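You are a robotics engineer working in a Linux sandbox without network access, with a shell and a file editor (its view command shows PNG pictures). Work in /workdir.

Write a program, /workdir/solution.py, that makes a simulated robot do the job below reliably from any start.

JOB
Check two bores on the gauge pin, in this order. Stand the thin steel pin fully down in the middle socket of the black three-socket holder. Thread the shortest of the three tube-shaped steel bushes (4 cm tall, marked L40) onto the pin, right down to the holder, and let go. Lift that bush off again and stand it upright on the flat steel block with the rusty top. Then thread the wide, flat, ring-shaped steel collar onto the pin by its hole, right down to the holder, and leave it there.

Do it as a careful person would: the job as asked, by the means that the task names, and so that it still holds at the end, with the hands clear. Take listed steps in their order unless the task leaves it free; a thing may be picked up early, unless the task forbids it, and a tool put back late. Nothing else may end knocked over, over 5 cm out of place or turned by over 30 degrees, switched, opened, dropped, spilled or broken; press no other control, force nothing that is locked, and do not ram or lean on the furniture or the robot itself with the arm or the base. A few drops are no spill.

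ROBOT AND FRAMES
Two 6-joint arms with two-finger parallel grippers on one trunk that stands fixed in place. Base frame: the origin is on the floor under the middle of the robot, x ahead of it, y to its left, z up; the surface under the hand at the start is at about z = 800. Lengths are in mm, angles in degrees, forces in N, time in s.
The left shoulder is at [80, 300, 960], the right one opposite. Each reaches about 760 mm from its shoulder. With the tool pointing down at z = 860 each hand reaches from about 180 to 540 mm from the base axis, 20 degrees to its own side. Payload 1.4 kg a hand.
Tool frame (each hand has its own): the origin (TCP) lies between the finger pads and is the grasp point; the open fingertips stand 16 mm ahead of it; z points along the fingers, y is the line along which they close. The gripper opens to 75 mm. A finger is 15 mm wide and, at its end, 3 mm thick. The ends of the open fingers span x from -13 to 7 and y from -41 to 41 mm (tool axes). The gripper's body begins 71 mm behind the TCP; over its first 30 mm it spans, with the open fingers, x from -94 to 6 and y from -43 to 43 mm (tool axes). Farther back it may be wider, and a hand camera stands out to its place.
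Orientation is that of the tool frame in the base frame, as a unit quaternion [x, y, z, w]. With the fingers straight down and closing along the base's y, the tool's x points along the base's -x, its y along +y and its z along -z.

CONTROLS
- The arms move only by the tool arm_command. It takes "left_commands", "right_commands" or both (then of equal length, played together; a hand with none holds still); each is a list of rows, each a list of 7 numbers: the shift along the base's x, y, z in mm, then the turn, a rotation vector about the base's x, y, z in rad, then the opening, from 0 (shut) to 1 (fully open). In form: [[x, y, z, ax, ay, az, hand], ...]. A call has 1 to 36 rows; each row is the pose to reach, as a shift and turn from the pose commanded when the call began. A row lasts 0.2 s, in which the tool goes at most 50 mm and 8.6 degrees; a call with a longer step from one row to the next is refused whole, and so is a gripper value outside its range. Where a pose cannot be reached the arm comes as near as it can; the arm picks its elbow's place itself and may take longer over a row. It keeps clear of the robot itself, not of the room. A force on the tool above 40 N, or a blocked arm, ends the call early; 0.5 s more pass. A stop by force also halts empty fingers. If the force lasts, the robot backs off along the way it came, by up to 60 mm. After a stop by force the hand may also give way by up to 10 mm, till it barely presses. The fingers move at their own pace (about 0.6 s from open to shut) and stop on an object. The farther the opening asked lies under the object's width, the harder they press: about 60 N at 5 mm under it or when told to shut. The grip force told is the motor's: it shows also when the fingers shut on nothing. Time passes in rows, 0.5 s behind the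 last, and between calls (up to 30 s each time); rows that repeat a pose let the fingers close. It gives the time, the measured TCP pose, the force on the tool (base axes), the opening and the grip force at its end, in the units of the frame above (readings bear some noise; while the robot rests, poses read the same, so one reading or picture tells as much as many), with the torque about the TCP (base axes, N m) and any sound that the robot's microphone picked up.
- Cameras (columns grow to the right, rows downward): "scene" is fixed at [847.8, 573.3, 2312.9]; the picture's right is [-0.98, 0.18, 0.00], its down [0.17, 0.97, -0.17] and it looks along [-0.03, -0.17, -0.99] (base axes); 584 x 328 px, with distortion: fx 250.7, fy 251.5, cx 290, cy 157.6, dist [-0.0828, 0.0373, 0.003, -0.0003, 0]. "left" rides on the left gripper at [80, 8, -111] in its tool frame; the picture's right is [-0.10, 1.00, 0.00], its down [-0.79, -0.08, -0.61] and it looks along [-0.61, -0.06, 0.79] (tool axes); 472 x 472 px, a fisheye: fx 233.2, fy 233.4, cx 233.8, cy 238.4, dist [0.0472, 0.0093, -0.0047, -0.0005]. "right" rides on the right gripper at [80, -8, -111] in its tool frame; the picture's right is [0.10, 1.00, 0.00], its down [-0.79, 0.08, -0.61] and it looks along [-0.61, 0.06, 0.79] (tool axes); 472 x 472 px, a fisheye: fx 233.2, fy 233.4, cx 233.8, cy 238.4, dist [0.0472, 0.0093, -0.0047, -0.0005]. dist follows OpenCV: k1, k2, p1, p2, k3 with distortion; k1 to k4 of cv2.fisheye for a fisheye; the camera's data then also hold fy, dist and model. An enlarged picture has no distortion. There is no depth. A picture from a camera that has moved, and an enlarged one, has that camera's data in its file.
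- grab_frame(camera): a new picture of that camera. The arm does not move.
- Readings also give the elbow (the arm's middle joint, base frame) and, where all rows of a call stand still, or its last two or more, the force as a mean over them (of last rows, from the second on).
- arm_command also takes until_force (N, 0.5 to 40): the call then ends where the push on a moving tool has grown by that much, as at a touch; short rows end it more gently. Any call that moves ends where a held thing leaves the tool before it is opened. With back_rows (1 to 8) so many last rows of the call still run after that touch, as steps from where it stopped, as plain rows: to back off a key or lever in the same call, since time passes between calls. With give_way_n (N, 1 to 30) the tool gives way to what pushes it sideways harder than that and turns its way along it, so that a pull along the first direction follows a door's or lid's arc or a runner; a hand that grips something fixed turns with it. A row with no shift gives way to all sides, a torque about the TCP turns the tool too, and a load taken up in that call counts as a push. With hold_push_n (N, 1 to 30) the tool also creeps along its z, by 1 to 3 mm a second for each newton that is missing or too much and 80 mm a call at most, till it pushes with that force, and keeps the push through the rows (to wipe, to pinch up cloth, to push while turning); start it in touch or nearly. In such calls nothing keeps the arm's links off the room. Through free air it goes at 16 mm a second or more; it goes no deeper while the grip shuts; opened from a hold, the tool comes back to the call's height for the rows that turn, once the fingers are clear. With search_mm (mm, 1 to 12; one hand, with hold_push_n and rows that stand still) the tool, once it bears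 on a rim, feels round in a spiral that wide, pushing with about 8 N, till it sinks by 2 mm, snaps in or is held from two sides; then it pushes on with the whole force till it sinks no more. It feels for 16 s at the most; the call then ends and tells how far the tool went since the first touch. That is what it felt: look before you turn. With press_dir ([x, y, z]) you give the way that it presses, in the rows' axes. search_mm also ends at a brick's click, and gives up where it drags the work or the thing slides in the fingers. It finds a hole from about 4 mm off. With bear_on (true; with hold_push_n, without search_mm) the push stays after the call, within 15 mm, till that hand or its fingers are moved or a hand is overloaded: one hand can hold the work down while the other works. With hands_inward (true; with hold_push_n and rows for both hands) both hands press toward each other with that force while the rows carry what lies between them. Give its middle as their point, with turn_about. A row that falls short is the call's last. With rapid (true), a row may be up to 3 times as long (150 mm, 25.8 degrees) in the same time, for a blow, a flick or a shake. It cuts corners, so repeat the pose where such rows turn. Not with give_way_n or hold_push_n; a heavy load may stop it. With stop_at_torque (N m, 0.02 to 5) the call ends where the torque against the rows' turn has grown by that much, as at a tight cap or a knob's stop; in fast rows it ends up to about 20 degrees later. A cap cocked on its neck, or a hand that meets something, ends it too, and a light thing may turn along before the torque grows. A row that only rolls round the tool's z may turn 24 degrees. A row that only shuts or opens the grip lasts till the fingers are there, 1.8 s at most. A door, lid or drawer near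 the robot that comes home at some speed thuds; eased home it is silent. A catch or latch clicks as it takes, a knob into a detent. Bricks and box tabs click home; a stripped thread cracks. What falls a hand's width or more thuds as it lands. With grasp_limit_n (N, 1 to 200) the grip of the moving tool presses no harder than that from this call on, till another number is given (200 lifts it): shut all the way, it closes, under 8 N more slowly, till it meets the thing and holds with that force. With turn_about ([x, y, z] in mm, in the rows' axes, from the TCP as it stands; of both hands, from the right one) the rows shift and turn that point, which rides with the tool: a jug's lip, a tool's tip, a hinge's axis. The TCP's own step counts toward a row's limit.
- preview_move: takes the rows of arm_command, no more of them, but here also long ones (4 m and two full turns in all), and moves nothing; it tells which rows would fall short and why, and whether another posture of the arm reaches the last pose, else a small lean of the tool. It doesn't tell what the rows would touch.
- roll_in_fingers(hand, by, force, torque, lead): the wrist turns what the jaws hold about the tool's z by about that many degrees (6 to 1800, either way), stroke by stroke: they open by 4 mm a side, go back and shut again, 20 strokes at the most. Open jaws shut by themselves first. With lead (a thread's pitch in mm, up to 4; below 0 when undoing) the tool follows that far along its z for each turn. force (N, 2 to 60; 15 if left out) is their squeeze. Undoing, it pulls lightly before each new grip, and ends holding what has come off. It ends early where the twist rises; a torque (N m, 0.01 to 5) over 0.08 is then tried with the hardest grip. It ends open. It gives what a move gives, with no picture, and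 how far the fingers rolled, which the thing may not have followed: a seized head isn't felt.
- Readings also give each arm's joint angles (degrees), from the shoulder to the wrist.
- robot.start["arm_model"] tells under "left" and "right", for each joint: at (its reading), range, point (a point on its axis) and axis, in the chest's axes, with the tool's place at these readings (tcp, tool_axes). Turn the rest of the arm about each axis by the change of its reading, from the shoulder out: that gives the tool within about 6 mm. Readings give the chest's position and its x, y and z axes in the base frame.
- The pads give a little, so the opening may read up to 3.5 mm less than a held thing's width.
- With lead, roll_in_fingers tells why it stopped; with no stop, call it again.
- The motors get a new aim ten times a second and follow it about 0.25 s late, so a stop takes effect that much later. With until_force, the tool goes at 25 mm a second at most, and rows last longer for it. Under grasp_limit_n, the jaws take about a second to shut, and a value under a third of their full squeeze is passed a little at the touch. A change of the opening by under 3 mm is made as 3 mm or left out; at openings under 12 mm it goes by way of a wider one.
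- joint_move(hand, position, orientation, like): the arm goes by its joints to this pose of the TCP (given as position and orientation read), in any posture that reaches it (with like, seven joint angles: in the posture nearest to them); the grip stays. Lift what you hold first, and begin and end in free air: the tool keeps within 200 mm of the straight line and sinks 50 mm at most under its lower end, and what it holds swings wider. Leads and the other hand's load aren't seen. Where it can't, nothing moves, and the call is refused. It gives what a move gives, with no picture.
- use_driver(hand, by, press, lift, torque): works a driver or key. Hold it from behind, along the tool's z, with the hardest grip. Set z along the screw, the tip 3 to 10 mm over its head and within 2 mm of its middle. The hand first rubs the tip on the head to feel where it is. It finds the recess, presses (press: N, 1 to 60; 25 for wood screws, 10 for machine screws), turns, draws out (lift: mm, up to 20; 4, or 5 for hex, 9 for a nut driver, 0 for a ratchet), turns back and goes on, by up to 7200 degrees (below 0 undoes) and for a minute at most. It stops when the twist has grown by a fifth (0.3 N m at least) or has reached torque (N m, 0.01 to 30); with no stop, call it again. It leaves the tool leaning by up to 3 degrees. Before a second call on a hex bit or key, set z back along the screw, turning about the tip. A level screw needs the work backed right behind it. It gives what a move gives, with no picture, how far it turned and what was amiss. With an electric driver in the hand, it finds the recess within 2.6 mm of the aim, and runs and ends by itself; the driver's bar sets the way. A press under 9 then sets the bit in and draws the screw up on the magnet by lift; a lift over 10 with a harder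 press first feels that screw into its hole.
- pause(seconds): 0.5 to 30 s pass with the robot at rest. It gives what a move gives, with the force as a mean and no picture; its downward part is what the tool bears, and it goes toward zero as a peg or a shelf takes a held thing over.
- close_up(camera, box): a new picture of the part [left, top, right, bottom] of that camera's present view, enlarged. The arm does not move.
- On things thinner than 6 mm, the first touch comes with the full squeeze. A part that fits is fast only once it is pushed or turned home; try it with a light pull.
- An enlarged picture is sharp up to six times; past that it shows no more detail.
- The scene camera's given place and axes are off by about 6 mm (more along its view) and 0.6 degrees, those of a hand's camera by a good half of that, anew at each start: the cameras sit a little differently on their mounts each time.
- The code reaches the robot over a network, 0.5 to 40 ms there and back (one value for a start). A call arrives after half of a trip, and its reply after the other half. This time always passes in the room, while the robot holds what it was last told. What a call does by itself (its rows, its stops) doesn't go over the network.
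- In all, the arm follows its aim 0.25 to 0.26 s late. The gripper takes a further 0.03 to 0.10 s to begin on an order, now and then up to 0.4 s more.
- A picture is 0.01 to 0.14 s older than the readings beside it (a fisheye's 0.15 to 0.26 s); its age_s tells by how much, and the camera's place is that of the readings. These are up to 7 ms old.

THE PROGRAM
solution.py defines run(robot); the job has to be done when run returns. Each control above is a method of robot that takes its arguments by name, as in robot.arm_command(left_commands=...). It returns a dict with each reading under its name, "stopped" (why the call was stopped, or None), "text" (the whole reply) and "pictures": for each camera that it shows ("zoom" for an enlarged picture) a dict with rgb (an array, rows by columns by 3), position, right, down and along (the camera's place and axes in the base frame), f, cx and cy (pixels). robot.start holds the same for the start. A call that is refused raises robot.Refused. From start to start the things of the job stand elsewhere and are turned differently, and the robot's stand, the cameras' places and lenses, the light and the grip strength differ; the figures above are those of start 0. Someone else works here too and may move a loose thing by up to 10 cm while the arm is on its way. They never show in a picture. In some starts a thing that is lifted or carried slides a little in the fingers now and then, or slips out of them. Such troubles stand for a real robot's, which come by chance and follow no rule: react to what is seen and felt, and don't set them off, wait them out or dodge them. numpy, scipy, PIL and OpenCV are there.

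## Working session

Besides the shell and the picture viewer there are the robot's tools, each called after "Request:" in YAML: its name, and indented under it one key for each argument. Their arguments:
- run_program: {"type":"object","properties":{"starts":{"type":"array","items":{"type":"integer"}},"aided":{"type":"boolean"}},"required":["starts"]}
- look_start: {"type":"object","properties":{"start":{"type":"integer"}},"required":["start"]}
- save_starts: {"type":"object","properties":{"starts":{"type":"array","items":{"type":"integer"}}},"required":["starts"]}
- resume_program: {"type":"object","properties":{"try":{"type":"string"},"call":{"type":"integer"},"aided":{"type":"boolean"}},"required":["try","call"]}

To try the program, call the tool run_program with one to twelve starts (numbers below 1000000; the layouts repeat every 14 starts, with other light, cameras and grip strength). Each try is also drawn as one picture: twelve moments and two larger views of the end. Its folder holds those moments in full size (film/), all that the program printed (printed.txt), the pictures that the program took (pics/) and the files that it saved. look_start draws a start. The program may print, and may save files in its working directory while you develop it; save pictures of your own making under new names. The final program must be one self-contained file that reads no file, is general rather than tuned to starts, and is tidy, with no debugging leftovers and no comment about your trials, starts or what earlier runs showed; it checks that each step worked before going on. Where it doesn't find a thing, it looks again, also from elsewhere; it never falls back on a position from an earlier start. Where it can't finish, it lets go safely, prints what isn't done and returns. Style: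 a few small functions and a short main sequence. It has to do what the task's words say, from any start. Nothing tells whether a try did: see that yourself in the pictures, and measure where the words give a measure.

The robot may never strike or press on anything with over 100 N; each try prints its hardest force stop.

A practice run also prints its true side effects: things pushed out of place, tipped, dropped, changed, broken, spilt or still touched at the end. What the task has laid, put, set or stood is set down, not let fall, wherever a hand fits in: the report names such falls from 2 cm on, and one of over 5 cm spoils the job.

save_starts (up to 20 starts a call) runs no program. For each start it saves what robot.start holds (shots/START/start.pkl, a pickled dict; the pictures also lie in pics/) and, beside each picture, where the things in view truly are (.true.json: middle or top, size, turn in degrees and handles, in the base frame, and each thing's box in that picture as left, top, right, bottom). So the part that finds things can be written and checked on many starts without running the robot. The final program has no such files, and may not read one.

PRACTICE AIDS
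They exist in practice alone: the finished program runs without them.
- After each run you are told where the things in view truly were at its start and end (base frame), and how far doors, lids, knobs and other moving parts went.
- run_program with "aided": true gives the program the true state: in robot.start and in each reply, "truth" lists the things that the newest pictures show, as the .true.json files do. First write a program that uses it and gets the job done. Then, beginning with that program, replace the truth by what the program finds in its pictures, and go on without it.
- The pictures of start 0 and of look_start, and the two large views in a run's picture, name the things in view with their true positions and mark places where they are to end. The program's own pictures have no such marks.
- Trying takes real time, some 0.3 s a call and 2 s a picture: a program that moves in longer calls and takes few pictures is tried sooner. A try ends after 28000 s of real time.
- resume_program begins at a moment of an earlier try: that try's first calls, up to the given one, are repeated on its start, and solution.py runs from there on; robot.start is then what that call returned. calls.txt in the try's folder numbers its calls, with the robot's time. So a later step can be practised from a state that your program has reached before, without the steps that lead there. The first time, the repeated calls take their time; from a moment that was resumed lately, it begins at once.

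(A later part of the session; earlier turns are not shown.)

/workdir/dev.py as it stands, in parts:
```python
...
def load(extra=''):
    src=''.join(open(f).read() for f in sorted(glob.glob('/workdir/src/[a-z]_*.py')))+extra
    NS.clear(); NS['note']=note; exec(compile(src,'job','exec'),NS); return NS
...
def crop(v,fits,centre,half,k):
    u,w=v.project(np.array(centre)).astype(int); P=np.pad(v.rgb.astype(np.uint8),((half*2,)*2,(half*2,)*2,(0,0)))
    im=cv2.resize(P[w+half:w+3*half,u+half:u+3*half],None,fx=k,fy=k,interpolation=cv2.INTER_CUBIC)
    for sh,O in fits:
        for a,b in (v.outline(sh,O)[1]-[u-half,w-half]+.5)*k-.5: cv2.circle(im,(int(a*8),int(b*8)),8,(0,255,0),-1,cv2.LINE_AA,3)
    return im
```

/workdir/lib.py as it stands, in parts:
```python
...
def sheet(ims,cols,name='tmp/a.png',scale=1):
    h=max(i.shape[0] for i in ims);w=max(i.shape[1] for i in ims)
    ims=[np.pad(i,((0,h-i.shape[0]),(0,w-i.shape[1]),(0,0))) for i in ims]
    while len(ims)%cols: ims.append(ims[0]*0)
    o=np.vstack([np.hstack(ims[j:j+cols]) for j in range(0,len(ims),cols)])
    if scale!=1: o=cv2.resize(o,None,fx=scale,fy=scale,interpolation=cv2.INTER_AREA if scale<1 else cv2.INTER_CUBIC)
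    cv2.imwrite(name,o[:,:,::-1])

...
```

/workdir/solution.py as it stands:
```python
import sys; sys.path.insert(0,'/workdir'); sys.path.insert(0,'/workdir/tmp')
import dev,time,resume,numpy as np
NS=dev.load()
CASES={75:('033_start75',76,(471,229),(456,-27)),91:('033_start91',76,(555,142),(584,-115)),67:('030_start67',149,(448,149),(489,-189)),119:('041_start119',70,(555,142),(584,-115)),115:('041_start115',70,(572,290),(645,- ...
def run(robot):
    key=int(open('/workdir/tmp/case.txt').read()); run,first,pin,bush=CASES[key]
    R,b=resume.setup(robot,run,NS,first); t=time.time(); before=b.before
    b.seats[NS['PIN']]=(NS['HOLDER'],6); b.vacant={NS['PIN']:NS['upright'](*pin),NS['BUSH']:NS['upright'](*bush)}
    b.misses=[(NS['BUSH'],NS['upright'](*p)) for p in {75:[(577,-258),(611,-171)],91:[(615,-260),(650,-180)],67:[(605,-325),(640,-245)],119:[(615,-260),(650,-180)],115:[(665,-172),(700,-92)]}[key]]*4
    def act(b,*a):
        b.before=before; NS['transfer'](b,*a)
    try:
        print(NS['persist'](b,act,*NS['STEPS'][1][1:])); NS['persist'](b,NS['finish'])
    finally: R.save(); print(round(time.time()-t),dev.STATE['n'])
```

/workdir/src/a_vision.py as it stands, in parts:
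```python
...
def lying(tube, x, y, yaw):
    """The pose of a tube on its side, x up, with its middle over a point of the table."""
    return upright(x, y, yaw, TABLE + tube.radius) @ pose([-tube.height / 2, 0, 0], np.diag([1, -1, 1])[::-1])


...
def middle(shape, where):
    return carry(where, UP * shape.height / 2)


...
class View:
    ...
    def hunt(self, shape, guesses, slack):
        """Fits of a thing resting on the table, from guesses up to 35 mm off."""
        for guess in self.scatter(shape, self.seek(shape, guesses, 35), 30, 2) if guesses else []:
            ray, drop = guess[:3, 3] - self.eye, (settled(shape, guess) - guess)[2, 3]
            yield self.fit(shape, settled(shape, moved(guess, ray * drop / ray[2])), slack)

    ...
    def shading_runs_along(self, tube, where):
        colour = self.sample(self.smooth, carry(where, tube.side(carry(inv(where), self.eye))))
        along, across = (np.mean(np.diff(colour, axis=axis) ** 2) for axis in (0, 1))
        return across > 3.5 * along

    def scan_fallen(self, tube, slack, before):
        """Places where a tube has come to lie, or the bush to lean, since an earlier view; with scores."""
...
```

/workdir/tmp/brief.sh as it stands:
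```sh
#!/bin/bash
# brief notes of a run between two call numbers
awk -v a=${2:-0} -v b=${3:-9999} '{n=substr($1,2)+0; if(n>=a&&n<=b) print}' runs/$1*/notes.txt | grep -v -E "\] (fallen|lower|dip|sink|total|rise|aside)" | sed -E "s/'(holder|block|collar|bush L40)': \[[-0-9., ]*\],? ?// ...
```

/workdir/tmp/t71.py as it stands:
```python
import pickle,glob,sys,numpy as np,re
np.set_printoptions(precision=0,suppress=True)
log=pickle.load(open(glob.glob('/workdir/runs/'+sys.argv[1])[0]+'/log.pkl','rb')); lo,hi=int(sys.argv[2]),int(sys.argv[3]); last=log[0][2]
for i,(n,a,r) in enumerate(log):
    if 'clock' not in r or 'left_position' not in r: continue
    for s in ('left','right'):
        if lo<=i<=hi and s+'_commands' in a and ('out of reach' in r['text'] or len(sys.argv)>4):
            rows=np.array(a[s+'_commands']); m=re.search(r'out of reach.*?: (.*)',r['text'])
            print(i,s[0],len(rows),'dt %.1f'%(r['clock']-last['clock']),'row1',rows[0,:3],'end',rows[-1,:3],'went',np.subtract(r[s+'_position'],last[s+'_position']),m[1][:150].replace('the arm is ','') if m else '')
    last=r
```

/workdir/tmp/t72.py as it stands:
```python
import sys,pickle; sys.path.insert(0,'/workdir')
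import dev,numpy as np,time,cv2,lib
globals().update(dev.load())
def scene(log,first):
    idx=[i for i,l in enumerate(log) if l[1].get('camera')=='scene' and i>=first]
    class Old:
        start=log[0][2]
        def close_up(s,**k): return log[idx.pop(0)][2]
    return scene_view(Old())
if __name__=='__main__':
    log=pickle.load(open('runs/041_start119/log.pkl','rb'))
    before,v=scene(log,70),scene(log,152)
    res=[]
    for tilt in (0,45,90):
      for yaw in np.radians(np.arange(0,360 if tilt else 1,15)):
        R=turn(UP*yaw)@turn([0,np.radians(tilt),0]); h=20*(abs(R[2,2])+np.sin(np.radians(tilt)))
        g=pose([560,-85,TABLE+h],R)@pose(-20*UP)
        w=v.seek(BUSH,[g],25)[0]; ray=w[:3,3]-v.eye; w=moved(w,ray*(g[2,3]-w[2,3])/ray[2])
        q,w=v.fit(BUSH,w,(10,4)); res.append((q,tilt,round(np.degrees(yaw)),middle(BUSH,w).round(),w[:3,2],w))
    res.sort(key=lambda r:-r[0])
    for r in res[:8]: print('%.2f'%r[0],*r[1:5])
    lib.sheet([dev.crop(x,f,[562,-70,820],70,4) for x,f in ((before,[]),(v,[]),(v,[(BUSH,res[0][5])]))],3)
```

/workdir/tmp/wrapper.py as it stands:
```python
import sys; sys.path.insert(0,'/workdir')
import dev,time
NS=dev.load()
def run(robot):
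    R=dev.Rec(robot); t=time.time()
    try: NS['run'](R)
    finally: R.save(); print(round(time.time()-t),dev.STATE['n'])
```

Request:
resume_program:
  try: "041_start119"
  call: 153

```text
start 119: the program ran to its end; ended at 396 s after 104 calls; force stops 0; side effects: none; picture: runs/042_start119/film.png
truly, at the start (base frame, mm): gauge pin middle [555.0, 142.0, 830.0], turned 12.0 degrees; middle pin socket top [430.0, 45.0, 806.0], turned -90.0 degrees; steel bush middle [584.0, -115.0, 820.0], turned -169.0 degrees; front middle pallet nest top [1473.0, 865.0, 820.0], turned -90.0 degrees; flat steel block middle [562.0, -17.0, 817.0], turned 91.0 degrees; steel collar middle [403.0, -188.0, 811.0], turned 89.0 degrees; steel bush middle [615.0, -260.0, 830.0], turned -84.0 degrees; field meter on key middle [599.0, -428.0, 841.0], slid to -0.0 (shut 0.0, open 2.0); flanged stub middle [615.0, 215.0, 822.0], turned -90.0 degrees; pin holder middle [430.0, 45.0, 815.0], turned -90.0 degrees; field meter middle [650.0, -390.0, 821.0], turned -90.0 degrees; steel bush middle [650.0, -180.0, 825.0], turned -92.0 degrees; wire brush middle [740.0, -275.0, 820.0], turned -88.0 degrees; demagnetiser switch middle [789.0, -344.0, 836.0], turned to -22.0 degrees (shut -22.0, open 22.0); tare key middle [703.0, 33.0, 850.0], slid to -0.0 (shut 0.0, open 2.0); grease tin middle [740.0, -80.0, 817.0], turned -90.0 degrees
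truly, at the end (base frame, mm): gauge pin middle [425.0, 49.0, 836.0], turned -5.0 degrees; middle pin socket top [424.0, 49.0, 806.0], turned -90.0 degrees; steel bush middle [427.0, 49.0, 850.0], turned -180.0 degrees; front middle pallet nest top [1473.0, 865.0, 820.0], turned -90.0 degrees; flat steel block middle [562.0, -17.0, 817.0], turned 91.0 degrees; steel collar middle [403.0, -188.0, 811.0], turned 89.0 degrees; field meter on key middle [599.0, -428.0, 841.0], slid to -0.0 (shut 0.0, open 2.0); pin holder middle [424.0, 49.0, 815.0], turned -90.0 degrees; steel bush middle [615.0, -260.0, 830.0], turned -84.0 degrees; gauge on button middle [531.0, -688.0, 1093.0], slid to -0.0 (shut 0.0, open 4.0); gauge probe middle [565.0, -670.0, 1055.0], slid to 0.0 (shut 0.0, open 105.0); field meter middle [650.0, -390.0, 821.0], turned -90.0 degrees; flanged stub middle [615.0, 215.0, 822.0], turned -90.0 degrees
truly, parts that move: field meter on key slides from 0 (shut) to 2 (open) mm: -0 at the start, -0 to -0 on the way, -0 at the end; demagnetiser switch turns from -22 (shut) to 22 (open) degrees: -22 at the start, -22 to -22 on the way, -22 at the end; tare key slides from 0 (shut) to 2 (open) mm: -0 at the start, -0 to -0 on the way, -0 at the end; gauge probe slides from 0 (shut) to 105 (open) mm: 0 at the start, 0 to 0 on the way, 0 at the end; gauge on button slides from 0 (shut) to 4 (open) mm: -0 at the start, -0 to -0 on the way, -0 at the end
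Trouble: the bush L40 was leaning
True
307 104
```

```bash
cd /workdir && bash tmp/brief.sh 042_start119 0 60 | grep -v -E "\] (look|lengths|width|wider)" | cut -c1-125; echo 115 > tmp/case.txt
```

```text
[20 241s] survey {}
[20 241s] tip right [557.48 -56.08 856.31] [ 0.63 0.31 -0.71] [0.15 0.99 0. ]
[23 266s] spot block 0.73 d[7.5 5.2 6.6] r[ 1.7 -2. 1.8]
[29 280s] TROUBLE the bush L40 was leaning
[44 292s] survey {}
[47 317s] round right 0 20 2.44 0.66 [1.66 1.89] d[5.8 2.4 4. ] r[ 1.6 -0.4 3.1]
[50 324s] round right 1.80 20 2.00 0.76 [4.6 1.62] d[ 8.2 -0.5 5.8] r[ 1.8 -1.5 2.6]
[52 330s] plan bush L40 right 4.33 pitch 35.00 [420. 58. 830.] False
[55 338s] spot bush L40 0.66 d[7.9 2.6 4.4] r[ 1.8 -1.4 5.7]
```

Request:
resume_program:
  try: "041_start115"
  call: 135

```text
start 115: the program ran to its end; ended at 290 s after 74 calls; force stops 0; side effects: none; picture: runs/043_start115/film.png
truly, at the start (base frame, mm): gauge pin middle [572.0, 290.0, 830.0], turned -88.0 degrees; middle pin socket top [480.0, 133.0, 806.0], turned -90.0 degrees; steel bush middle [645.0, -31.0, 820.0], turned -84.0 degrees; front middle pallet nest top [1523.0, 865.0, 820.0], turned -90.0 degrees; flat steel block middle [559.0, 157.0, 817.0], turned 73.0 degrees; steel collar middle [488.0, -17.0, 811.0], turned -76.0 degrees; field meter on key middle [649.0, -340.0, 841.0], slid to -0.0 (shut 0.0, open 2.0); steel bush middle [665.0, -172.0, 830.0], turned -84.0 degrees; field meter middle [700.0, -302.0, 821.0], turned -90.0 degrees; steel bush middle [700.0, -92.0, 825.0], turned -92.0 degrees; wire brush middle [790.0, -187.0, 820.0], turned -88.0 degrees; pin holder middle [480.0, 133.0, 815.0], turned -90.0 degrees; demagnetiser switch middle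 [839.0, -344.0, 836.0], turned to -22.0 degrees (shut -22.0, open 22.0)
truly, at the end (base frame, mm): gauge pin middle [472.0, 138.0, 836.0], turned -108.0 degrees; middle pin socket top [472.0, 138.0, 806.0], turned -89.0 degrees; steel bush middle [475.0, 139.0, 850.0], turned -31.0 degrees; front middle pallet nest top [1523.0, 865.0, 820.0], turned -90.0 degrees; flat steel block middle [559.0, 157.0, 817.0], turned 73.0 degrees; steel collar middle [488.0, -17.0, 811.0], turned -76.0 degrees; pin holder middle [472.0, 138.0, 815.0], turned -89.0 degrees; field meter on key middle [649.0, -340.0, 841.0], slid to -0.0 (shut 0.0, open 2.0)
truly, parts that move: field meter on key slides from 0 (shut) to 2 (open) mm: -0 at the start, -0 to -0 on the way, -0 at the end; demagnetiser switch turns from -22 (shut) to 22 (open) degrees: -22 at the start, -22 to -22 on the way, -22 at the end; tare key slides from 0 (shut) to 2 (open) mm: -0 at the start, -0 to -0 on the way, -0 at the end
True
224 74
```

```bash
cd /workdir && awk '{n=substr($1,2)+0; if(n>=20) print}' runs/043_start115/notes.txt | grep -v -E "\] (fallen|total|look|lengths|width)" | sed -E 's/ +/ /g' | cut -c1-110 | tail -28; python tmp/t71.py 043_start115 0 99 | sed -E 's/\. / /g; s/\.\]/]/g; s/ +/ /g'
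```

```text
[22 195s] survey {'block': [556.0, 144.0], 'holder': [470.0, 126.0], 'collar': [484.0, -31.0], 'bush L40': [68
[25 218s] round right 0 50 5.00 0.72 [8.08 1.84] d[ 16.7 -46.1 14.5] r[-2. -1.3 -3. ]
[27 225s] plan bush L40 right 23.72 pitch 55.00 [470. 126. 830.] False
[30 233s] spot bush L40 0.74 d[ 5.8 15.8 2. ] r[-2.2 -0.8 2.7]
[35 240s] grasp error [-0.94 0.2 -0.38]
[39 244s] grip 0.73 d[-0.4 0.3 -1.1] r[-0.1 0.5 1.3]
[40 245s] unwind right [ 26.5 75.1 0. 17.9 36.4 103.1 6.2]
[45 254s] spot holder 0.79 d[ 2.2 -1.1 1.3] r[ 0.9 -1.3 1.8]
[46 254s] grip 0.86 d[ 3.4 3.1 -4.4] r[ 4.7 -5.1 -4.1]
[47 254s] lower [-6.86 -2.76 45.52] [-2.34 -3.61] [-3.1 -4.6 -2.3]
[49 259s] lower [ 1.05 4.3 45.53] [-0.39 -0.21] [-8. -8.1 -3.6]
[51 261s] lower [-0.28 4.53 43.07] [-0.1 -0.18] [-3.8 -3.8 -0.7]
[53 263s] lower [-2.58 -1.31 33.1 ] [0.84 0.65] [ 1.5 2. -1.8]
[55 265s] lower [ 1.06 1.47 29.04] [-0.23 -0.54] [ 0.4 0.3 -1.8]
[57 267s] lower [ 1.16 0.94 23.57] [-0.16 -0.4 ] [-0.4 0.1 -0.7]
[59 269s] lower [-1.44 -1.86 10.16] [ 0.29 -0.08] [2.6 4.1 0.2]
[61 272s] lower [ 1.2 -0.8 0.48] [-0.19 -0.09] [ 1.7 2.1 -0.6]
[65 276s] seat bush L40 0.64 d[3. 1.2 0.1] r[-0.3 0.4 -0.6]
46 r 11 dt 2.3 row1 [0 0 9] end [ 0 0 94] went [-9 -5 49] row 9 (row 9: stretched; short by 10.0 mm and 0.0 degrees)
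48 r 13 dt 1.2 row1 [ 0 0 23] end [-209 174 46] went [-0 -0 0] row 1 (row 1: stretched; short by 19.0 mm and 0.0 degrees)
```

```bash
cd /workdir && rm -rf tmp/src_v7 && cp -r src tmp/src_v7 && cp tmp/wrapper.py solution.py
```

```text
(no output)
```

Request:
run_program:
  starts: [113,115,119,79,76,70,125,126]

```text
start 113: the program ran to its end; ended at 370 s after 260 calls; force stops 0; side effects: none; picture: runs/044_start113/film.png
truly, at the start (base frame, mm): gauge pin middle [526.0, 228.0, 830.0], turned 148.0 degrees; middle pin socket top [380.0, 128.0, 806.0], turned -90.0 degrees; steel bush middle [458.0, -21.0, 820.0], turned -90.0 degrees; front middle pallet nest top [1423.0, 865.0, 820.0], turned -90.0 degrees; flat steel block middle [545.0, 38.0, 817.0], turned 102.0 degrees; steel collar middle [430.0, -97.0, 811.0], turned -124.0 degrees; field meter on key middle [549.0, -345.0, 841.0], slid to -0.0 (shut 0.0, open 2.0); flanged stub middle [565.0, 298.0, 822.0], turned -90.0 degrees; pin holder middle [380.0, 128.0, 815.0], turned -90.0 degrees; field meter middle [600.0, -307.0, 821.0], turned -90.0 degrees; steel bush middle [565.0, -177.0, 830.0], turned -84.0 degrees; steel bush middle [600.0, -97.0, 825.0], turned -92.0 degrees; wire brush middle [690.0, -192.0, 820.0], turned -88.0 degrees; tare key middle [653.0, 116.0, 850.0], slid to -0.0 (shut 0.0, open 2.0); demagnetiser switch middle [739.0, -344.0, 836.0], turned to -22.0 degrees (shut -22.0, open 22.0); height gauge middle [540.0, -670.0, 1047.0], turned -90.0 degrees
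truly, at the end (base frame, mm): gauge pin middle [374.0, 130.0, 836.0], turned 129.0 degrees; middle pin socket top [374.0, 130.0, 806.0], turned -90.0 degrees; steel bush middle [544.0, 38.0, 855.0], turned -99.0 degrees; front middle pallet nest top [1423.0, 865.0, 820.0], turned -90.0 degrees; flat steel block middle [545.0, 38.0, 817.0], turned 102.0 degrees; steel collar middle [373.0, 131.0, 841.0], turned -105.0 degrees; pin holder middle [374.0, 130.0, 815.0], turned -90.0 degrees; field meter on key middle [549.0, -345.0, 841.0], slid to -0.0 (shut 0.0, open 2.0); flanged stub middle [565.0, 298.0, 822.0], turned -90.0 degrees; gauge zero button middle [481.0, -652.0, 1093.0], slid to -0.0 (shut 0.0, open 4.0); gauge on button middle [481.0, -688.0, 1093.0], slid to -0.0 (shut 0.0, open 4.0); gauge probe middle [515.0, -670.0, 1055.0], slid to 0.0 (shut 0.0, open 105.0); field meter middle [600.0, -307.0, 821.0], turned -90.0 degrees; height gauge middle [540.0, -670.0, 1047.0], turned -90.0 degrees; steel bush middle [565.0, -177.0, 830.0], turned -84.0 degrees; gauge lever middle [460.0, -724.0, 1157.0], turned to 0.0 degrees (shut 0.0, open 70.0)
truly, parts that move: field meter on key slides from 0 (shut) to 2 (open) mm: -0 at the start, -0 to -0 on the way, -0 at the end; tare key slides from 0 (shut) to 2 (open) mm: -0 at the start, -0 to -0 on the way, -0 at the end; demagnetiser switch turns from -22 (shut) to 22 (open) degrees: -22 at the start, -22 to -22 on the way, -22 at the end; gauge probe slides from 0 (shut) to 105 (open) mm: 0 at the start, 0 to 0 on the way, 0 at the end; gauge lever turns from 0 (shut) to 70 (open) degrees: 0 at the start, 0 to 0 on the way, 0 at the end; gauge zero button slides from 0 (shut) to 4 (open) mm: -0 at the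 start, -0 to -0 on the way, -0 at the end; gauge on button slides from 0 (shut) to 4 (open) mm: -0 at the start, -0 to -0 on the way, -0 at the end
Trouble: the right arm was stopped: stopped in row 10 (right hand): the held thing left the tool; the commanded pose is now the measured one
Done.
864 260

start 115: the program ran to its end; ended at 1613 s after 741 calls; force stops 0; side effects: collar tipped; picture: runs/044_start115/film.png
truly, at the start (base frame, mm): gauge pin middle [572.0, 290.0, 830.0], turned -88.0 degrees; middle pin socket top [480.0, 133.0, 806.0], turned -90.0 degrees; steel bush middle [645.0, -31.0, 820.0], turned -84.0 degrees; front middle pallet nest top [1523.0, 865.0, 820.0], turned -90.0 degrees; flat steel block middle [559.0, 157.0, 817.0], turned 73.0 degrees; steel collar middle [488.0, -17.0, 811.0], turned -76.0 degrees; field meter on key middle [649.0, -340.0, 841.0], slid to -0.0 (shut 0.0, open 2.0); steel bush middle [665.0, -172.0, 830.0], turned -84.0 degrees; field meter middle [700.0, -302.0, 821.0], turned -90.0 degrees; steel bush middle [700.0, -92.0, 825.0], turned -92.0 degrees; wire brush middle [790.0, -187.0, 820.0], turned -88.0 degrees; pin holder middle [480.0, 133.0, 815.0], turned -90.0 degrees; demagnetiser switch middle [839.0, -344.0, 836.0], turned to -22.0 degrees (shut -22.0, open 22.0)
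truly, at the end (base frame, mm): gauge pin middle [470.0, 140.0, 836.0], turned -109.0 degrees; middle pin socket top [470.0, 140.0, 806.0], turned -89.0 degrees; steel bush middle [560.0, 156.0, 855.0], turned -67.0 degrees; front middle pallet nest top [1523.0, 865.0, 820.0], turned -90.0 degrees; flat steel block middle [559.0, 157.0, 817.0], turned 73.0 degrees; steel collar middle [533.0, -149.0, 830.0], turned 104.0 degrees; pin holder middle [470.0, 140.0, 815.0], turned -89.0 degrees; field meter on key middle [649.0, -340.0, 841.0], slid to -0.0 (shut 0.0, open 2.0)
truly, parts that move: field meter on key slides from 0 (shut) to 2 (open) mm: -0 at the start, -0 to -0 on the way, -0 at the end; demagnetiser switch turns from -22 (shut) to 22 (open) degrees: -22 at the start, -22 to -22 on the way, -22 at the end; tare key slides from 0 (shut) to 2 (open) mm: -0 at the start, -0 to -0 on the way, -0 at the end
Trouble: the fingers don't get round the bush L40
Trouble: this bush is one of the longer two
Trouble: this bush is one of the longer two
Trouble: the right arm was stopped: stopped in row 7 (right hand): the held thing left the tool; the commanded pose is now the measured one
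Trouble: the left arm was stopped: stopped in row 7 (left hand): the held thing left the tool; the commanded pose is now the measured one
Trouble: the left arm was stopped: stopped in row 6 (left hand): the held thing left the tool; the commanded pose is now the measured one
Trouble: the collar is not where it seemed to be
Trouble: the collar is not where it seemed to be
Trouble: not found: collar
Trouble: not found: collar
Trouble: no hand gets at the collar
Trouble: not found: collar
Trouble: not found: collar
Trouble: not found: collar
Not done: thread the collar onto the pin
3731 741

start 119: the program ran to its end; ended at 384 s after 267 calls; force stops 0; side effects: none; picture: runs/044_start119/film.png
truly, at the start (base frame, mm): gauge pin middle [555.0, 142.0, 830.0], turned 12.0 degrees; middle pin socket top [430.0, 45.0, 806.0], turned -90.0 degrees; steel bush middle [584.0, -115.0, 820.0], turned -169.0 degrees; front middle pallet nest top [1473.0, 865.0, 820.0], turned -90.0 degrees; flat steel block middle [562.0, -17.0, 817.0], turned 91.0 degrees; steel collar middle [403.0, -188.0, 811.0], turned 89.0 degrees; steel bush middle [615.0, -260.0, 830.0], turned -84.0 degrees; field meter on key middle [599.0, -428.0, 841.0], slid to -0.0 (shut 0.0, open 2.0); flanged stub middle [615.0, 215.0, 822.0], turned -90.0 degrees; pin holder middle [430.0, 45.0, 815.0], turned -90.0 degrees; field meter middle [650.0, -390.0, 821.0], turned -90.0 degrees; steel bush middle [650.0, -180.0, 825.0], turned -92.0 degrees; wire brush middle [740.0, -275.0, 820.0], turned -88.0 degrees; demagnetiser switch middle [789.0, -344.0, 836.0], turned to -22.0 degrees (shut -22.0, open 22.0); tare key middle [703.0, 33.0, 850.0], slid to -0.0 (shut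 0.0, open 2.0); grease tin middle [740.0, -80.0, 817.0], turned -90.0 degrees
truly, at the end (base frame, mm): gauge pin middle [424.0, 46.0, 836.0], turned -4.0 degrees; middle pin socket top [424.0, 47.0, 806.0], turned -91.0 degrees; steel bush middle [563.0, -17.0, 855.0], turned -174.0 degrees; front middle pallet nest top [1473.0, 865.0, 820.0], turned -90.0 degrees; flat steel block middle [562.0, -17.0, 817.0], turned 91.0 degrees; steel collar middle [424.0, 47.0, 841.0], turned 144.0 degrees; field meter on key middle [599.0, -428.0, 841.0], slid to -0.0 (shut 0.0, open 2.0); pin holder middle [424.0, 47.0, 815.0], turned -91.0 degrees; steel bush middle [615.0, -260.0, 830.0], turned -84.0 degrees; gauge on button middle [531.0, -688.0, 1093.0], slid to -0.0 (shut 0.0, open 4.0); gauge probe middle [565.0, -670.0, 1055.0], slid to 0.0 (shut 0.0, open 105.0); field meter middle [650.0, -390.0, 821.0], turned -90.0 degrees; flanged stub middle [615.0, 215.0, 822.0], turned -90.0 degrees
truly, parts that move: field meter on key slides from 0 (shut) to 2 (open) mm: -0 at the start, -0 to -0 on the way, -0 at the end; demagnetiser switch turns from -22 (shut) to 22 (open) degrees: -22 at the start, -22 to -22 on the way, -22 at the end; tare key slides from 0 (shut) to 2 (open) mm: -0 at the start, -0 to -0 on the way, -0 at the end; gauge probe slides from 0 (shut) to 105 (open) mm: 0 at the start, 0 to 0 on the way, 0 at the end; gauge on button slides from 0 (shut) to 4 (open) mm: -0 at the start, -0 to -0 on the way, -0 at the end
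Trouble: lost sight of the bush L40
Done.
922 267

start 79: the program ran to its end; ended at 331 s after 240 calls; force stops 0; side effects: none; picture: runs/044_start79/film.png
truly, at the start (base frame, mm): gauge pin middle [453.0, 156.0, 830.0], turned -3.0 degrees; middle pin socket top [419.0, 70.0, 806.0], turned -90.0 degrees; steel bush middle [516.0, -88.0, 820.0], turned 50.0 degrees; front middle pallet nest top [1523.0, 915.0, 820.0], turned -90.0 degrees; flat steel block middle [569.0, 71.0, 817.0], turned 85.0 degrees; steel collar middle [429.0, -204.0, 811.0], turned -91.0 degrees; field meter on key middle [588.0, -403.0, 841.0], slid to -0.0 (shut 0.0, open 2.0); steel bush middle [604.0, -235.0, 830.0], turned -84.0 degrees; flanged stub middle [604.0, 240.0, 822.0], turned -90.0 degrees; pin holder middle [419.0, 70.0, 815.0], turned -90.0 degrees; field meter middle [639.0, -365.0, 821.0], turned -90.0 degrees; steel bush middle [639.0, -155.0, 825.0], turned -92.0 degrees; wire brush middle [729.0, -250.0, 820.0], turned -88.0 degrees; tare key middle [692.0, 58.0, 850.0], slid to -0.0 (shut 0.0, open 2.0); height gauge middle [640.0, -620.0, 1047.0], turned -90.0 degrees; grease tin middle [729.0, -55.0, 817.0], turned -90.0 degrees
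truly, at the end (base frame, mm): gauge pin middle [411.0, 75.0, 836.0], turned -46.0 degrees; middle pin socket top [411.0, 75.0, 806.0], turned -90.0 degrees; steel bush middle [569.0, 72.0, 855.0], turned 79.0 degrees; front middle pallet nest top [1523.0, 915.0, 820.0], turned -90.0 degrees; flat steel block middle [569.0, 71.0, 817.0], turned 85.0 degrees; steel collar middle [410.0, 74.0, 841.0], turned -27.0 degrees; field meter on key middle [588.0, -403.0, 841.0], slid to -0.0 (shut 0.0, open 2.0); pin holder middle [411.0, 75.0, 815.0], turned -90.0 degrees; steel bush middle [604.0, -235.0, 830.0], turned -84.0 degrees; field meter middle [639.0, -365.0, 821.0], turned -90.0 degrees; flanged stub middle [604.0, 240.0, 822.0], turned -90.0 degrees
truly, parts that move: field meter on key slides from 0 (shut) to 2 (open) mm: -0 at the start, -0 to -0 on the way, -0 at the end; tare key slides from 0 (shut) to 2 (open) mm: -0 at the start, -0 to -0 on the way, -0 at the end; gauge probe slides from 0 (shut) to 105 (open) mm: 0 at the start, 0 to 0 on the way, 0 at the end; demagnetiser switch turns from -22 (shut) to 22 (open) degrees: -22 at the start, -22 to -22 on the way, -22 at the end
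Done.
787 240

start 76: the program ran to its end; ended at 342 s after 245 calls; force stops 0; side effects: none; picture: runs/044_start76/film.png
truly, at the start (base frame, mm): gauge pin middle [555.0, 208.0, 830.0], turned -8.0 degrees; middle pin socket top [430.0, 85.0, 806.0], turned -90.0 degrees; steel bush middle [597.0, -36.0, 820.0], turned 66.0 degrees; front middle pallet nest top [1473.0, 815.0, 820.0], turned -90.0 degrees; flat steel block middle [522.0, 128.0, 817.0], turned -23.0 degrees; steel collar middle [462.0, -99.0, 811.0], turned 79.0 degrees; field meter on key middle [599.0, -388.0, 841.0], slid to -0.0 (shut 0.0, open 2.0); pin holder middle [430.0, 85.0, 815.0], turned -90.0 degrees; flanged stub middle [615.0, 255.0, 822.0], turned -90.0 degrees; steel bush middle [615.0, -220.0, 830.0], turned -84.0 degrees; field meter middle [650.0, -350.0, 821.0], turned -90.0 degrees; steel bush middle [650.0, -140.0, 825.0], turned -92.0 degrees; wire brush middle [740.0, -235.0, 820.0], turned -88.0 degrees; tare key middle [703.0, 73.0, 850.0], slid to -0.0 (shut 0.0, open 2.0); demagnetiser switch middle [789.0, -394.0, 836.0], turned to -22.0 degrees (shut -22.0, open 22.0); grease tin middle [740.0, -40.0, 817.0], turned -90.0 degrees
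truly, at the end (base frame, mm): gauge pin middle [419.0, 92.0, 836.0], turned -22.0 degrees; middle pin socket top [419.0, 92.0, 806.0], turned -89.0 degrees; steel bush middle [524.0, 128.0, 855.0], turned 78.0 degrees; front middle pallet nest top [1473.0, 815.0, 820.0], turned -90.0 degrees; flat steel block middle [522.0, 128.0, 817.0], turned -23.0 degrees; steel collar middle [421.0, 91.0, 841.0], turned 131.0 degrees; field meter on key middle [599.0, -388.0, 841.0], slid to -0.0 (shut 0.0, open 2.0); pin holder middle [419.0, 92.0, 815.0], turned -89.0 degrees; flanged stub middle [615.0, 255.0, 822.0], turned -90.0 degrees; steel bush middle [615.0, -220.0, 830.0], turned -84.0 degrees; field meter middle [650.0, -350.0, 821.0], turned -90.0 degrees; gauge zero button middle [531.0, -702.0, 1093.0], slid to -0.0 (shut 0.0, open 4.0)
truly, parts that move: field meter on key slides from 0 (shut) to 2 (open) mm: -0 at the start, -0 to -0 on the way, -0 at the end; tare key slides from 0 (shut) to 2 (open) mm: -0 at the start, -0 to -0 on the way, -0 at the end; demagnetiser switch turns from -22 (shut) to 22 (open) degrees: -22 at the start, -22 to -22 on the way, -22 at the end; gauge zero button slides from 0 (shut) to 4 (open) mm: -0 at the start, -0 to -0 on the way, -0 at the end
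Done.
808 245

start 70: the program ran to its end; ended at 344 s after 259 calls; force stops 0; side effects: none; picture: runs/044_start70/film.png
truly, at the start (base frame, mm): gauge pin middle [478.0, 142.0, 830.0], turned 94.0 degrees; middle pin socket top [430.0, 118.0, 806.0], turned -90.0 degrees; steel bush middle [485.0, 2.0, 820.0], turned -141.0 degrees; front middle pallet nest top [1473.0, 865.0, 820.0], turned -90.0 degrees; flat steel block middle [573.0, 157.0, 817.0], turned 96.0 degrees; steel collar middle [339.0, -143.0, 811.0], turned 75.0 degrees; pin holder middle [430.0, 118.0, 815.0], turned -90.0 degrees; field meter on key middle [599.0, -355.0, 841.0], slid to -0.0 (shut 0.0, open 2.0); flanged stub middle [615.0, 288.0, 822.0], turned -90.0 degrees; steel bush middle [615.0, -187.0, 830.0], turned -84.0 degrees; field meter middle [650.0, -317.0, 821.0], turned -90.0 degrees; steel bush middle [650.0, -107.0, 825.0], turned -92.0 degrees; wire brush middle [740.0, -202.0, 820.0], turned -88.0 degrees; tare key middle [703.0, 106.0, 850.0], slid to -0.0 (shut 0.0, open 2.0); demagnetiser switch middle [789.0, -344.0, 836.0], turned to -22.0 degrees (shut -22.0, open 22.0); height gauge middle [590.0, -670.0, 1047.0], turned -90.0 degrees
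truly, at the end (base frame, mm): gauge pin middle [414.0, 127.0, 836.0], turned 69.0 degrees; middle pin socket top [414.0, 126.0, 806.0], turned -88.0 degrees; steel bush middle [573.0, 157.0, 855.0], turned -121.0 degrees; front middle pallet nest top [1473.0, 865.0, 820.0], turned -90.0 degrees; flat steel block middle [573.0, 157.0, 817.0], turned 96.0 degrees; steel collar middle [415.0, 127.0, 841.0], turned 58.0 degrees; pin holder middle [414.0, 126.0, 815.0], turned -88.0 degrees; field meter on key middle [599.0, -355.0, 841.0], slid to -0.0 (shut 0.0, open 2.0); flanged stub middle [615.0, 288.0, 822.0], turned -90.0 degrees; gauge on button middle [531.0, -688.0, 1093.0], slid to -0.0 (shut 0.0, open 4.0); gauge probe middle [565.0, -670.0, 1055.0], slid to 0.0 (shut 0.0, open 105.0)
truly, parts that move: field meter on key slides from 0 (shut) to 2 (open) mm: -0 at the start, -0 to -0 on the way, -0 at the end; tare key slides from 0 (shut) to 2 (open) mm: -0 at the start, -0 to -0 on the way, -0 at the end; demagnetiser switch turns from -22 (shut) to 22 (open) degrees: -22 at the start, -22 to -22 on the way, -22 at the end; gauge probe slides from 0 (shut) to 105 (open) mm: 0 at the start, 0 to 0 on the way, 0 at the end; gauge on button slides from 0 (shut) to 4 (open) mm: -0 at the start, -0 to -0 on the way, -0 at the end
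Done.
809 259

start 125: the program ran to its end; ended at 376 s after 248 calls; force stops 0; side effects: none; picture: runs/044_start125/film.png
truly, at the start (base frame, mm): gauge pin middle [495.0, 127.0, 830.0], turned -130.0 degrees; middle pin socket top [430.0, 73.0, 806.0], turned -90.0 degrees; steel bush middle [497.0, -87.0, 820.0], turned -17.0 degrees; front middle pallet nest top [1473.0, 865.0, 820.0], turned -90.0 degrees; flat steel block middle [607.0, -7.0, 817.0], turned 132.0 degrees; steel collar middle [469.0, -168.0, 811.0], turned -24.0 degrees; field meter on key middle [599.0, -400.0, 841.0], slid to -0.0 (shut 0.0, open 2.0); flanged stub middle [615.0, 243.0, 822.0], turned -90.0 degrees; steel bush middle [615.0, -232.0, 830.0], turned -84.0 degrees; pin holder middle [430.0, 73.0, 815.0], turned -90.0 degrees; field meter middle [650.0, -362.0, 821.0], turned -90.0 degrees; steel bush middle [650.0, -152.0, 825.0], turned -92.0 degrees; wire brush middle [740.0, -247.0, 820.0], turned -88.0 degrees; tare key middle [703.0, 61.0, 850.0], slid to -0.0 (shut 0.0, open 2.0); demagnetiser switch middle [789.0, -344.0, 836.0], turned to -22.0 degrees (shut -22.0, open 22.0); height gauge middle [590.0, -670.0, 1047.0], turned -90.0 degrees
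truly, at the end (base frame, mm): gauge pin middle [421.0, 74.0, 836.0], turned -138.0 degrees; middle pin socket top [421.0, 74.0, 806.0], turned -91.0 degrees; steel bush middle [607.0, -7.0, 855.0], turned -24.0 degrees; front middle pallet nest top [1473.0, 865.0, 820.0], turned -90.0 degrees; flat steel block middle [607.0, -7.0, 817.0], turned 132.0 degrees; steel collar middle [422.0, 72.0, 841.0], turned 33.0 degrees; field meter on key middle [599.0, -400.0, 841.0], slid to -0.0 (shut 0.0, open 2.0); pin holder middle [421.0, 74.0, 815.0], turned -91.0 degrees; flanged stub middle [615.0, 243.0, 822.0], turned -90.0 degrees; steel bush middle [615.0, -232.0, 830.0], turned -84.0 degrees; gauge on button middle [531.0, -688.0, 1093.0], slid to -0.0 (shut 0.0, open 4.0); gauge probe middle [565.0, -670.0, 1055.0], slid to 0.0 (shut 0.0, open 105.0); field meter middle [650.0, -362.0, 821.0], turned -90.0 degrees
truly, parts that move: field meter on key slides from 0 (shut) to 2 (open) mm: -0 at the start, -0 to -0 on the way, -0 at the end; tare key slides from 0 (shut) to 2 (open) mm: -0 at the start, -0 to -0 on the way, -0 at the end; demagnetiser switch turns from -22 (shut) to 22 (open) degrees: -22 at the start, -22 to -22 on the way, -22 at the end; gauge probe slides from 0 (shut) to 105 (open) mm: 0 at the start, 0 to 0 on the way, 0 at the end; gauge on button slides from 0 (shut) to 4 (open) mm: -0 at the start, -0 to -0 on the way, -0 at the end
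Trouble: the pin is not where it seemed to be
Done.
859 248

start 126: the program ran to its end; ended at 335 s after 243 calls; force stops 0; side effects: none; picture: runs/044_start126/film.png
truly, at the start (base frame, mm): gauge pin middle [478.0, 142.0, 830.0], turned 94.0 degrees; middle pin socket top [430.0, 118.0, 806.0], turned -90.0 degrees; steel bush middle [485.0, 2.0, 820.0], turned -141.0 degrees; front middle pallet nest top [1473.0, 865.0, 820.0], turned -90.0 degrees; flat steel block middle [573.0, 157.0, 817.0], turned 96.0 degrees; steel collar middle [339.0, -143.0, 811.0], turned 75.0 degrees; pin holder middle [430.0, 118.0, 815.0], turned -90.0 degrees; flanged stub middle [615.0, 288.0, 822.0], turned -90.0 degrees; steel bush middle [615.0, -187.0, 830.0], turned -84.0 degrees; field meter middle [650.0, -317.0, 821.0], turned -90.0 degrees; steel bush middle [650.0, -107.0, 825.0], turned -92.0 degrees; wire brush middle [740.0, -202.0, 820.0], turned -88.0 degrees; tare key middle [703.0, 106.0, 850.0], slid to -0.0 (shut 0.0, open 2.0); demagnetiser switch middle [789.0, -344.0, 836.0], turned to -22.0 degrees (shut -22.0, open 22.0); height gauge middle [590.0, -670.0, 1047.0], turned -90.0 degrees
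truly, at the end (base frame, mm): gauge pin middle [416.0, 124.0, 836.0], turned 68.0 degrees; middle pin socket top [417.0, 123.0, 806.0], turned -89.0 degrees; steel bush middle [574.0, 156.0, 855.0], turned -123.0 degrees; front middle pallet nest top [1473.0, 865.0, 820.0], turned -90.0 degrees; flat steel block middle [573.0, 157.0, 817.0], turned 96.0 degrees; steel collar middle [416.0, 124.0, 841.0], turned 56.0 degrees; pin holder middle [417.0, 123.0, 815.0], turned -89.0 degrees; flanged stub middle [615.0, 288.0, 822.0], turned -90.0 degrees; gauge on button middle [531.0, -688.0, 1093.0], slid to -0.0 (shut 0.0, open 4.0)
truly, parts that move: tare key slides from 0 (shut) to 2 (open) mm: -0 at the start, -0 to -0 on the way, -0 at the end; demagnetiser switch turns from -22 (shut) to 22 (open) degrees: -22 at the start, -22 to -22 on the way, -22 at the end; field meter on key slides from 0 (shut) to 2 (open) mm: -0 at the start, -0 to -0 on the way, -0 at the end; gauge on button slides from 0 (shut) to 4 (open) mm: -0 at the start, -0 to -0 on the way, -0 at the end
Done.
771 243
```

```bash
cd /workdir; bash tmp/brief.sh 044_start115 80 520 | grep -E "\] (plan|TROUBLE|lengths|vain|grasp|unwind)" | cut -c1-100 | head -42; grep -E "survey" runs/044_start115/notes.txt | sed -E "s/'(holder|block)': \[[-0-9., ]*\],? ?//g; s/\} \[\[.*/}/" | cut -c1-130 | sed -n '2,14p'
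```

```text
[93 104s] plan bush L40 right 7.68 pitch 45.00 [475. 123. 830.] False
[106 136s] grasp error [-3.43 -0.49 -1.93]
[108 138s] grasp error [2.62 3.09 4.76]
[113 144s] grasp error [-2.71 -0.89 1.65]
[118 149s] grasp error [ 1.86 -1.65 -9.94]
[118 149s] TROUBLE the fingers don't get round the bush L40
[125 157s] unwind right [25.7 74.4 0. 17.1 47.2 93.8 0. ]
[137 163s] plan bush L40 right 27.56 pitch 50.00 [475. 123. 830.] False
[150 196s] grasp error [-0.33 1.39 2.77]
[153 199s] grasp error [-1.24 1.88 0.83]
[154 199s] lengths [0.78 0.83 0.63]
[154 199s] TROUBLE this bush is one of the longer two
[170 212s] plan bush L40 right 13.26 pitch 45.00 [475. 123. 830.] False
[183 244s] grasp error [-0.18 2.23 -2.37]
[188 248s] grasp error [2.74 1.11 3.09]
[193 252s] grasp error [-1.3 -0.75 -3.67]
[197 256s] grasp error [ 0.59 -1.01 1.54]
[198 256s] lengths [0.73 0.73 0.81]
[198 256s] TROUBLE this bush is one of the longer two
[215 270s] plan bush L40 right 15.68 pitch 45.00 [475. 123. 830.] False
[228 303s] grasp error [ -1.56 0.88 -10.97]
[231 306s] grasp error [-0.62 0.96 -1.09]
[232 306s] lengths [0.87 0.73 0.69]
[234 310s] TROUBLE the right arm was stopped: stopped in row 7 (right hand): the held thing left the
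[256 353s] plan bush L40 right 14.99 pitch 45.00 [475. 123. 830.] False
[269 372s] grasp error [-0.26 2.78 0.14]
[274 376s] grasp error [-1.01 -0.04 -2.2 ]
[275 376s] lengths [0.85 0.72 0.67]
[279 382s] unwind right [26.7 65.2 0. 24.6 48.2 93.2 0.3]
[314 420s] plan bush L40 left 3.87 pitch 30.00 [556. 144. 835.] False
[325 451s] grasp error [ 0.34 0.25 -1.11]
[373 497s] plan collar left 6.11 pitch 35.00 [469. 126. 830.] False
[385 527s] grasp error [0.13 0.14 0.01]
[387 532s] TROUBLE the left arm was stopped: stopped in row 7 (left hand): the held thing left the t
[405 546s] plan collar left 6.17 pitch 30.00 [469. 126. 830.] False
[418 578s] grasp error [-0.19 -0.12 -0.24]
[422 585s] TROUBLE the left arm was stopped: stopped in row 6 (left hand): the held thing left the t
[442 612s] plan collar left 11.45 pitch 40.00 [468. 128. 830.] False
[445 631s] TROUBLE the collar is not where it seemed to be
[478 726s] plan collar left 9.18 pitch 35.00 [468. 128. 830.] False
[481 747s] TROUBLE the collar is not where it seemed to be
[93 104s] survey {'collar': [485.0, -31.0], 'bush L40': [641.0, -50.0], "stub's flange": [662.0, 292.0]}
[137 163s] survey {'collar': [484.0, -32.0], "stub's flange": [662.0, 292.0], 'bush L40': [697.0, -112.0]}
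[170 212s] survey {'collar': [484.0, -31.0], "stub's flange": [662.0, 292.0], 'bush L40': [661.0, -197.0]}
[215 270s] survey {'collar': [484.0, -32.0], "stub's flange": [662.0, 292.0], 'bush L40': [641.0, -50.0]}
[251 323s] survey {'collar': [485.0, -31.0], "stub's flange": [662.0, 292.0], 'bush L40': [637.0, -52.0]}
[314 420s] survey {'collar': [485.0, -31.0], "stub's flange": [662.0, 292.0]}
[373 497s] survey {'collar': [484.0, -31.0], "stub's flange": [662.0, 292.0]}
[405 546s] survey {'collar': [475.0, -24.0], "stub's flange": [662.0, 292.0]}
[439 597s] survey {"stub's flange": [662.0, 292.0]}
[442 612s] survey {"stub's flange": [662.0, 292.0], 'collar': [638.0, 128.0]}
[461 644s] survey {"stub's flange": [662.0, 292.0]}
[464 660s] survey {"stub's flange": [662.0, 292.0]}
[467 676s] survey {"stub's flange": [662.0, 292.0]}
```

```bash
cd /workdir && ls runs/044_start115 | grep -v "^v" | tr '\n' ' '; grep -l -i "tipped" runs/03*/*.txt runs/04*/*.txt 2>/dev/null | head -3; cat > tmp/t74.py <<'E'
import sys,pickle; sys.path.insert(0,'/workdir'); sys.path.insert(0,'/workdir/tmp')
import dev,numpy as np,lib,cv2
from t72 import scene
globals().update(dev.NS)
log=pickle.load(open('runs/044_start115/log.pkl','rb'))
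firsts=[i for i,l in enumerate(log) if l[1].get('camera')=='scene' and log[i-1][1].get('camera')!='scene']; print(firsts)
before,v=scene(log,360),scene(log,425)
F=sorted(v.scan_fallen(COLLAR,(10,2),before),key=lambda f:-f[0]); print([(round(q,2),middle(COLLAR,w).round()) for q,w in F[:4]])
R=sorted(v.hunt(COLLAR,[lying(COLLAR,530,-160,y) for y in np.radians(np.arange(0,180,7.5))],(10,2)),key=lambda f:-f[0]); print([(round(q,2),middle(COLLAR,w).round(),v.shading_runs_along(COLLAR,w)) for q,w in R[:3]])
ims=[dev.crop(v,f,[530,-160,820],59,4) for f in ([],[(COLLAR,R[0][1])])]+[cv2.imread(f'runs/044_start115/v{n}.jpg')[:,:,::-1] for n in (376,385)]
lib.sheet(ims,4,scale=0.7)
E
python tmp/t74.py
```

```text
calls.txt film film.png log.pkl notes.txt pics printed.txt shots.pkl solution.py [11, 86, 130, 163, 208, 244, 307, 366, 398, 432, 454, 490, 535, 580, 606, 652, 697]
[(np.float64(0.82), array([ 530., -164.,  825.])), (np.float64(0.81), array([ 530., -164.,  826.]))]
[(np.float64(0.62), array([ 529., -164.,  826.]), np.True_), (np.float64(0.61), array([ 530., -164.,  826.]), np.True_), (np.float64(0.26), array([ 526., -138.,  830.]), np.False_)]
```

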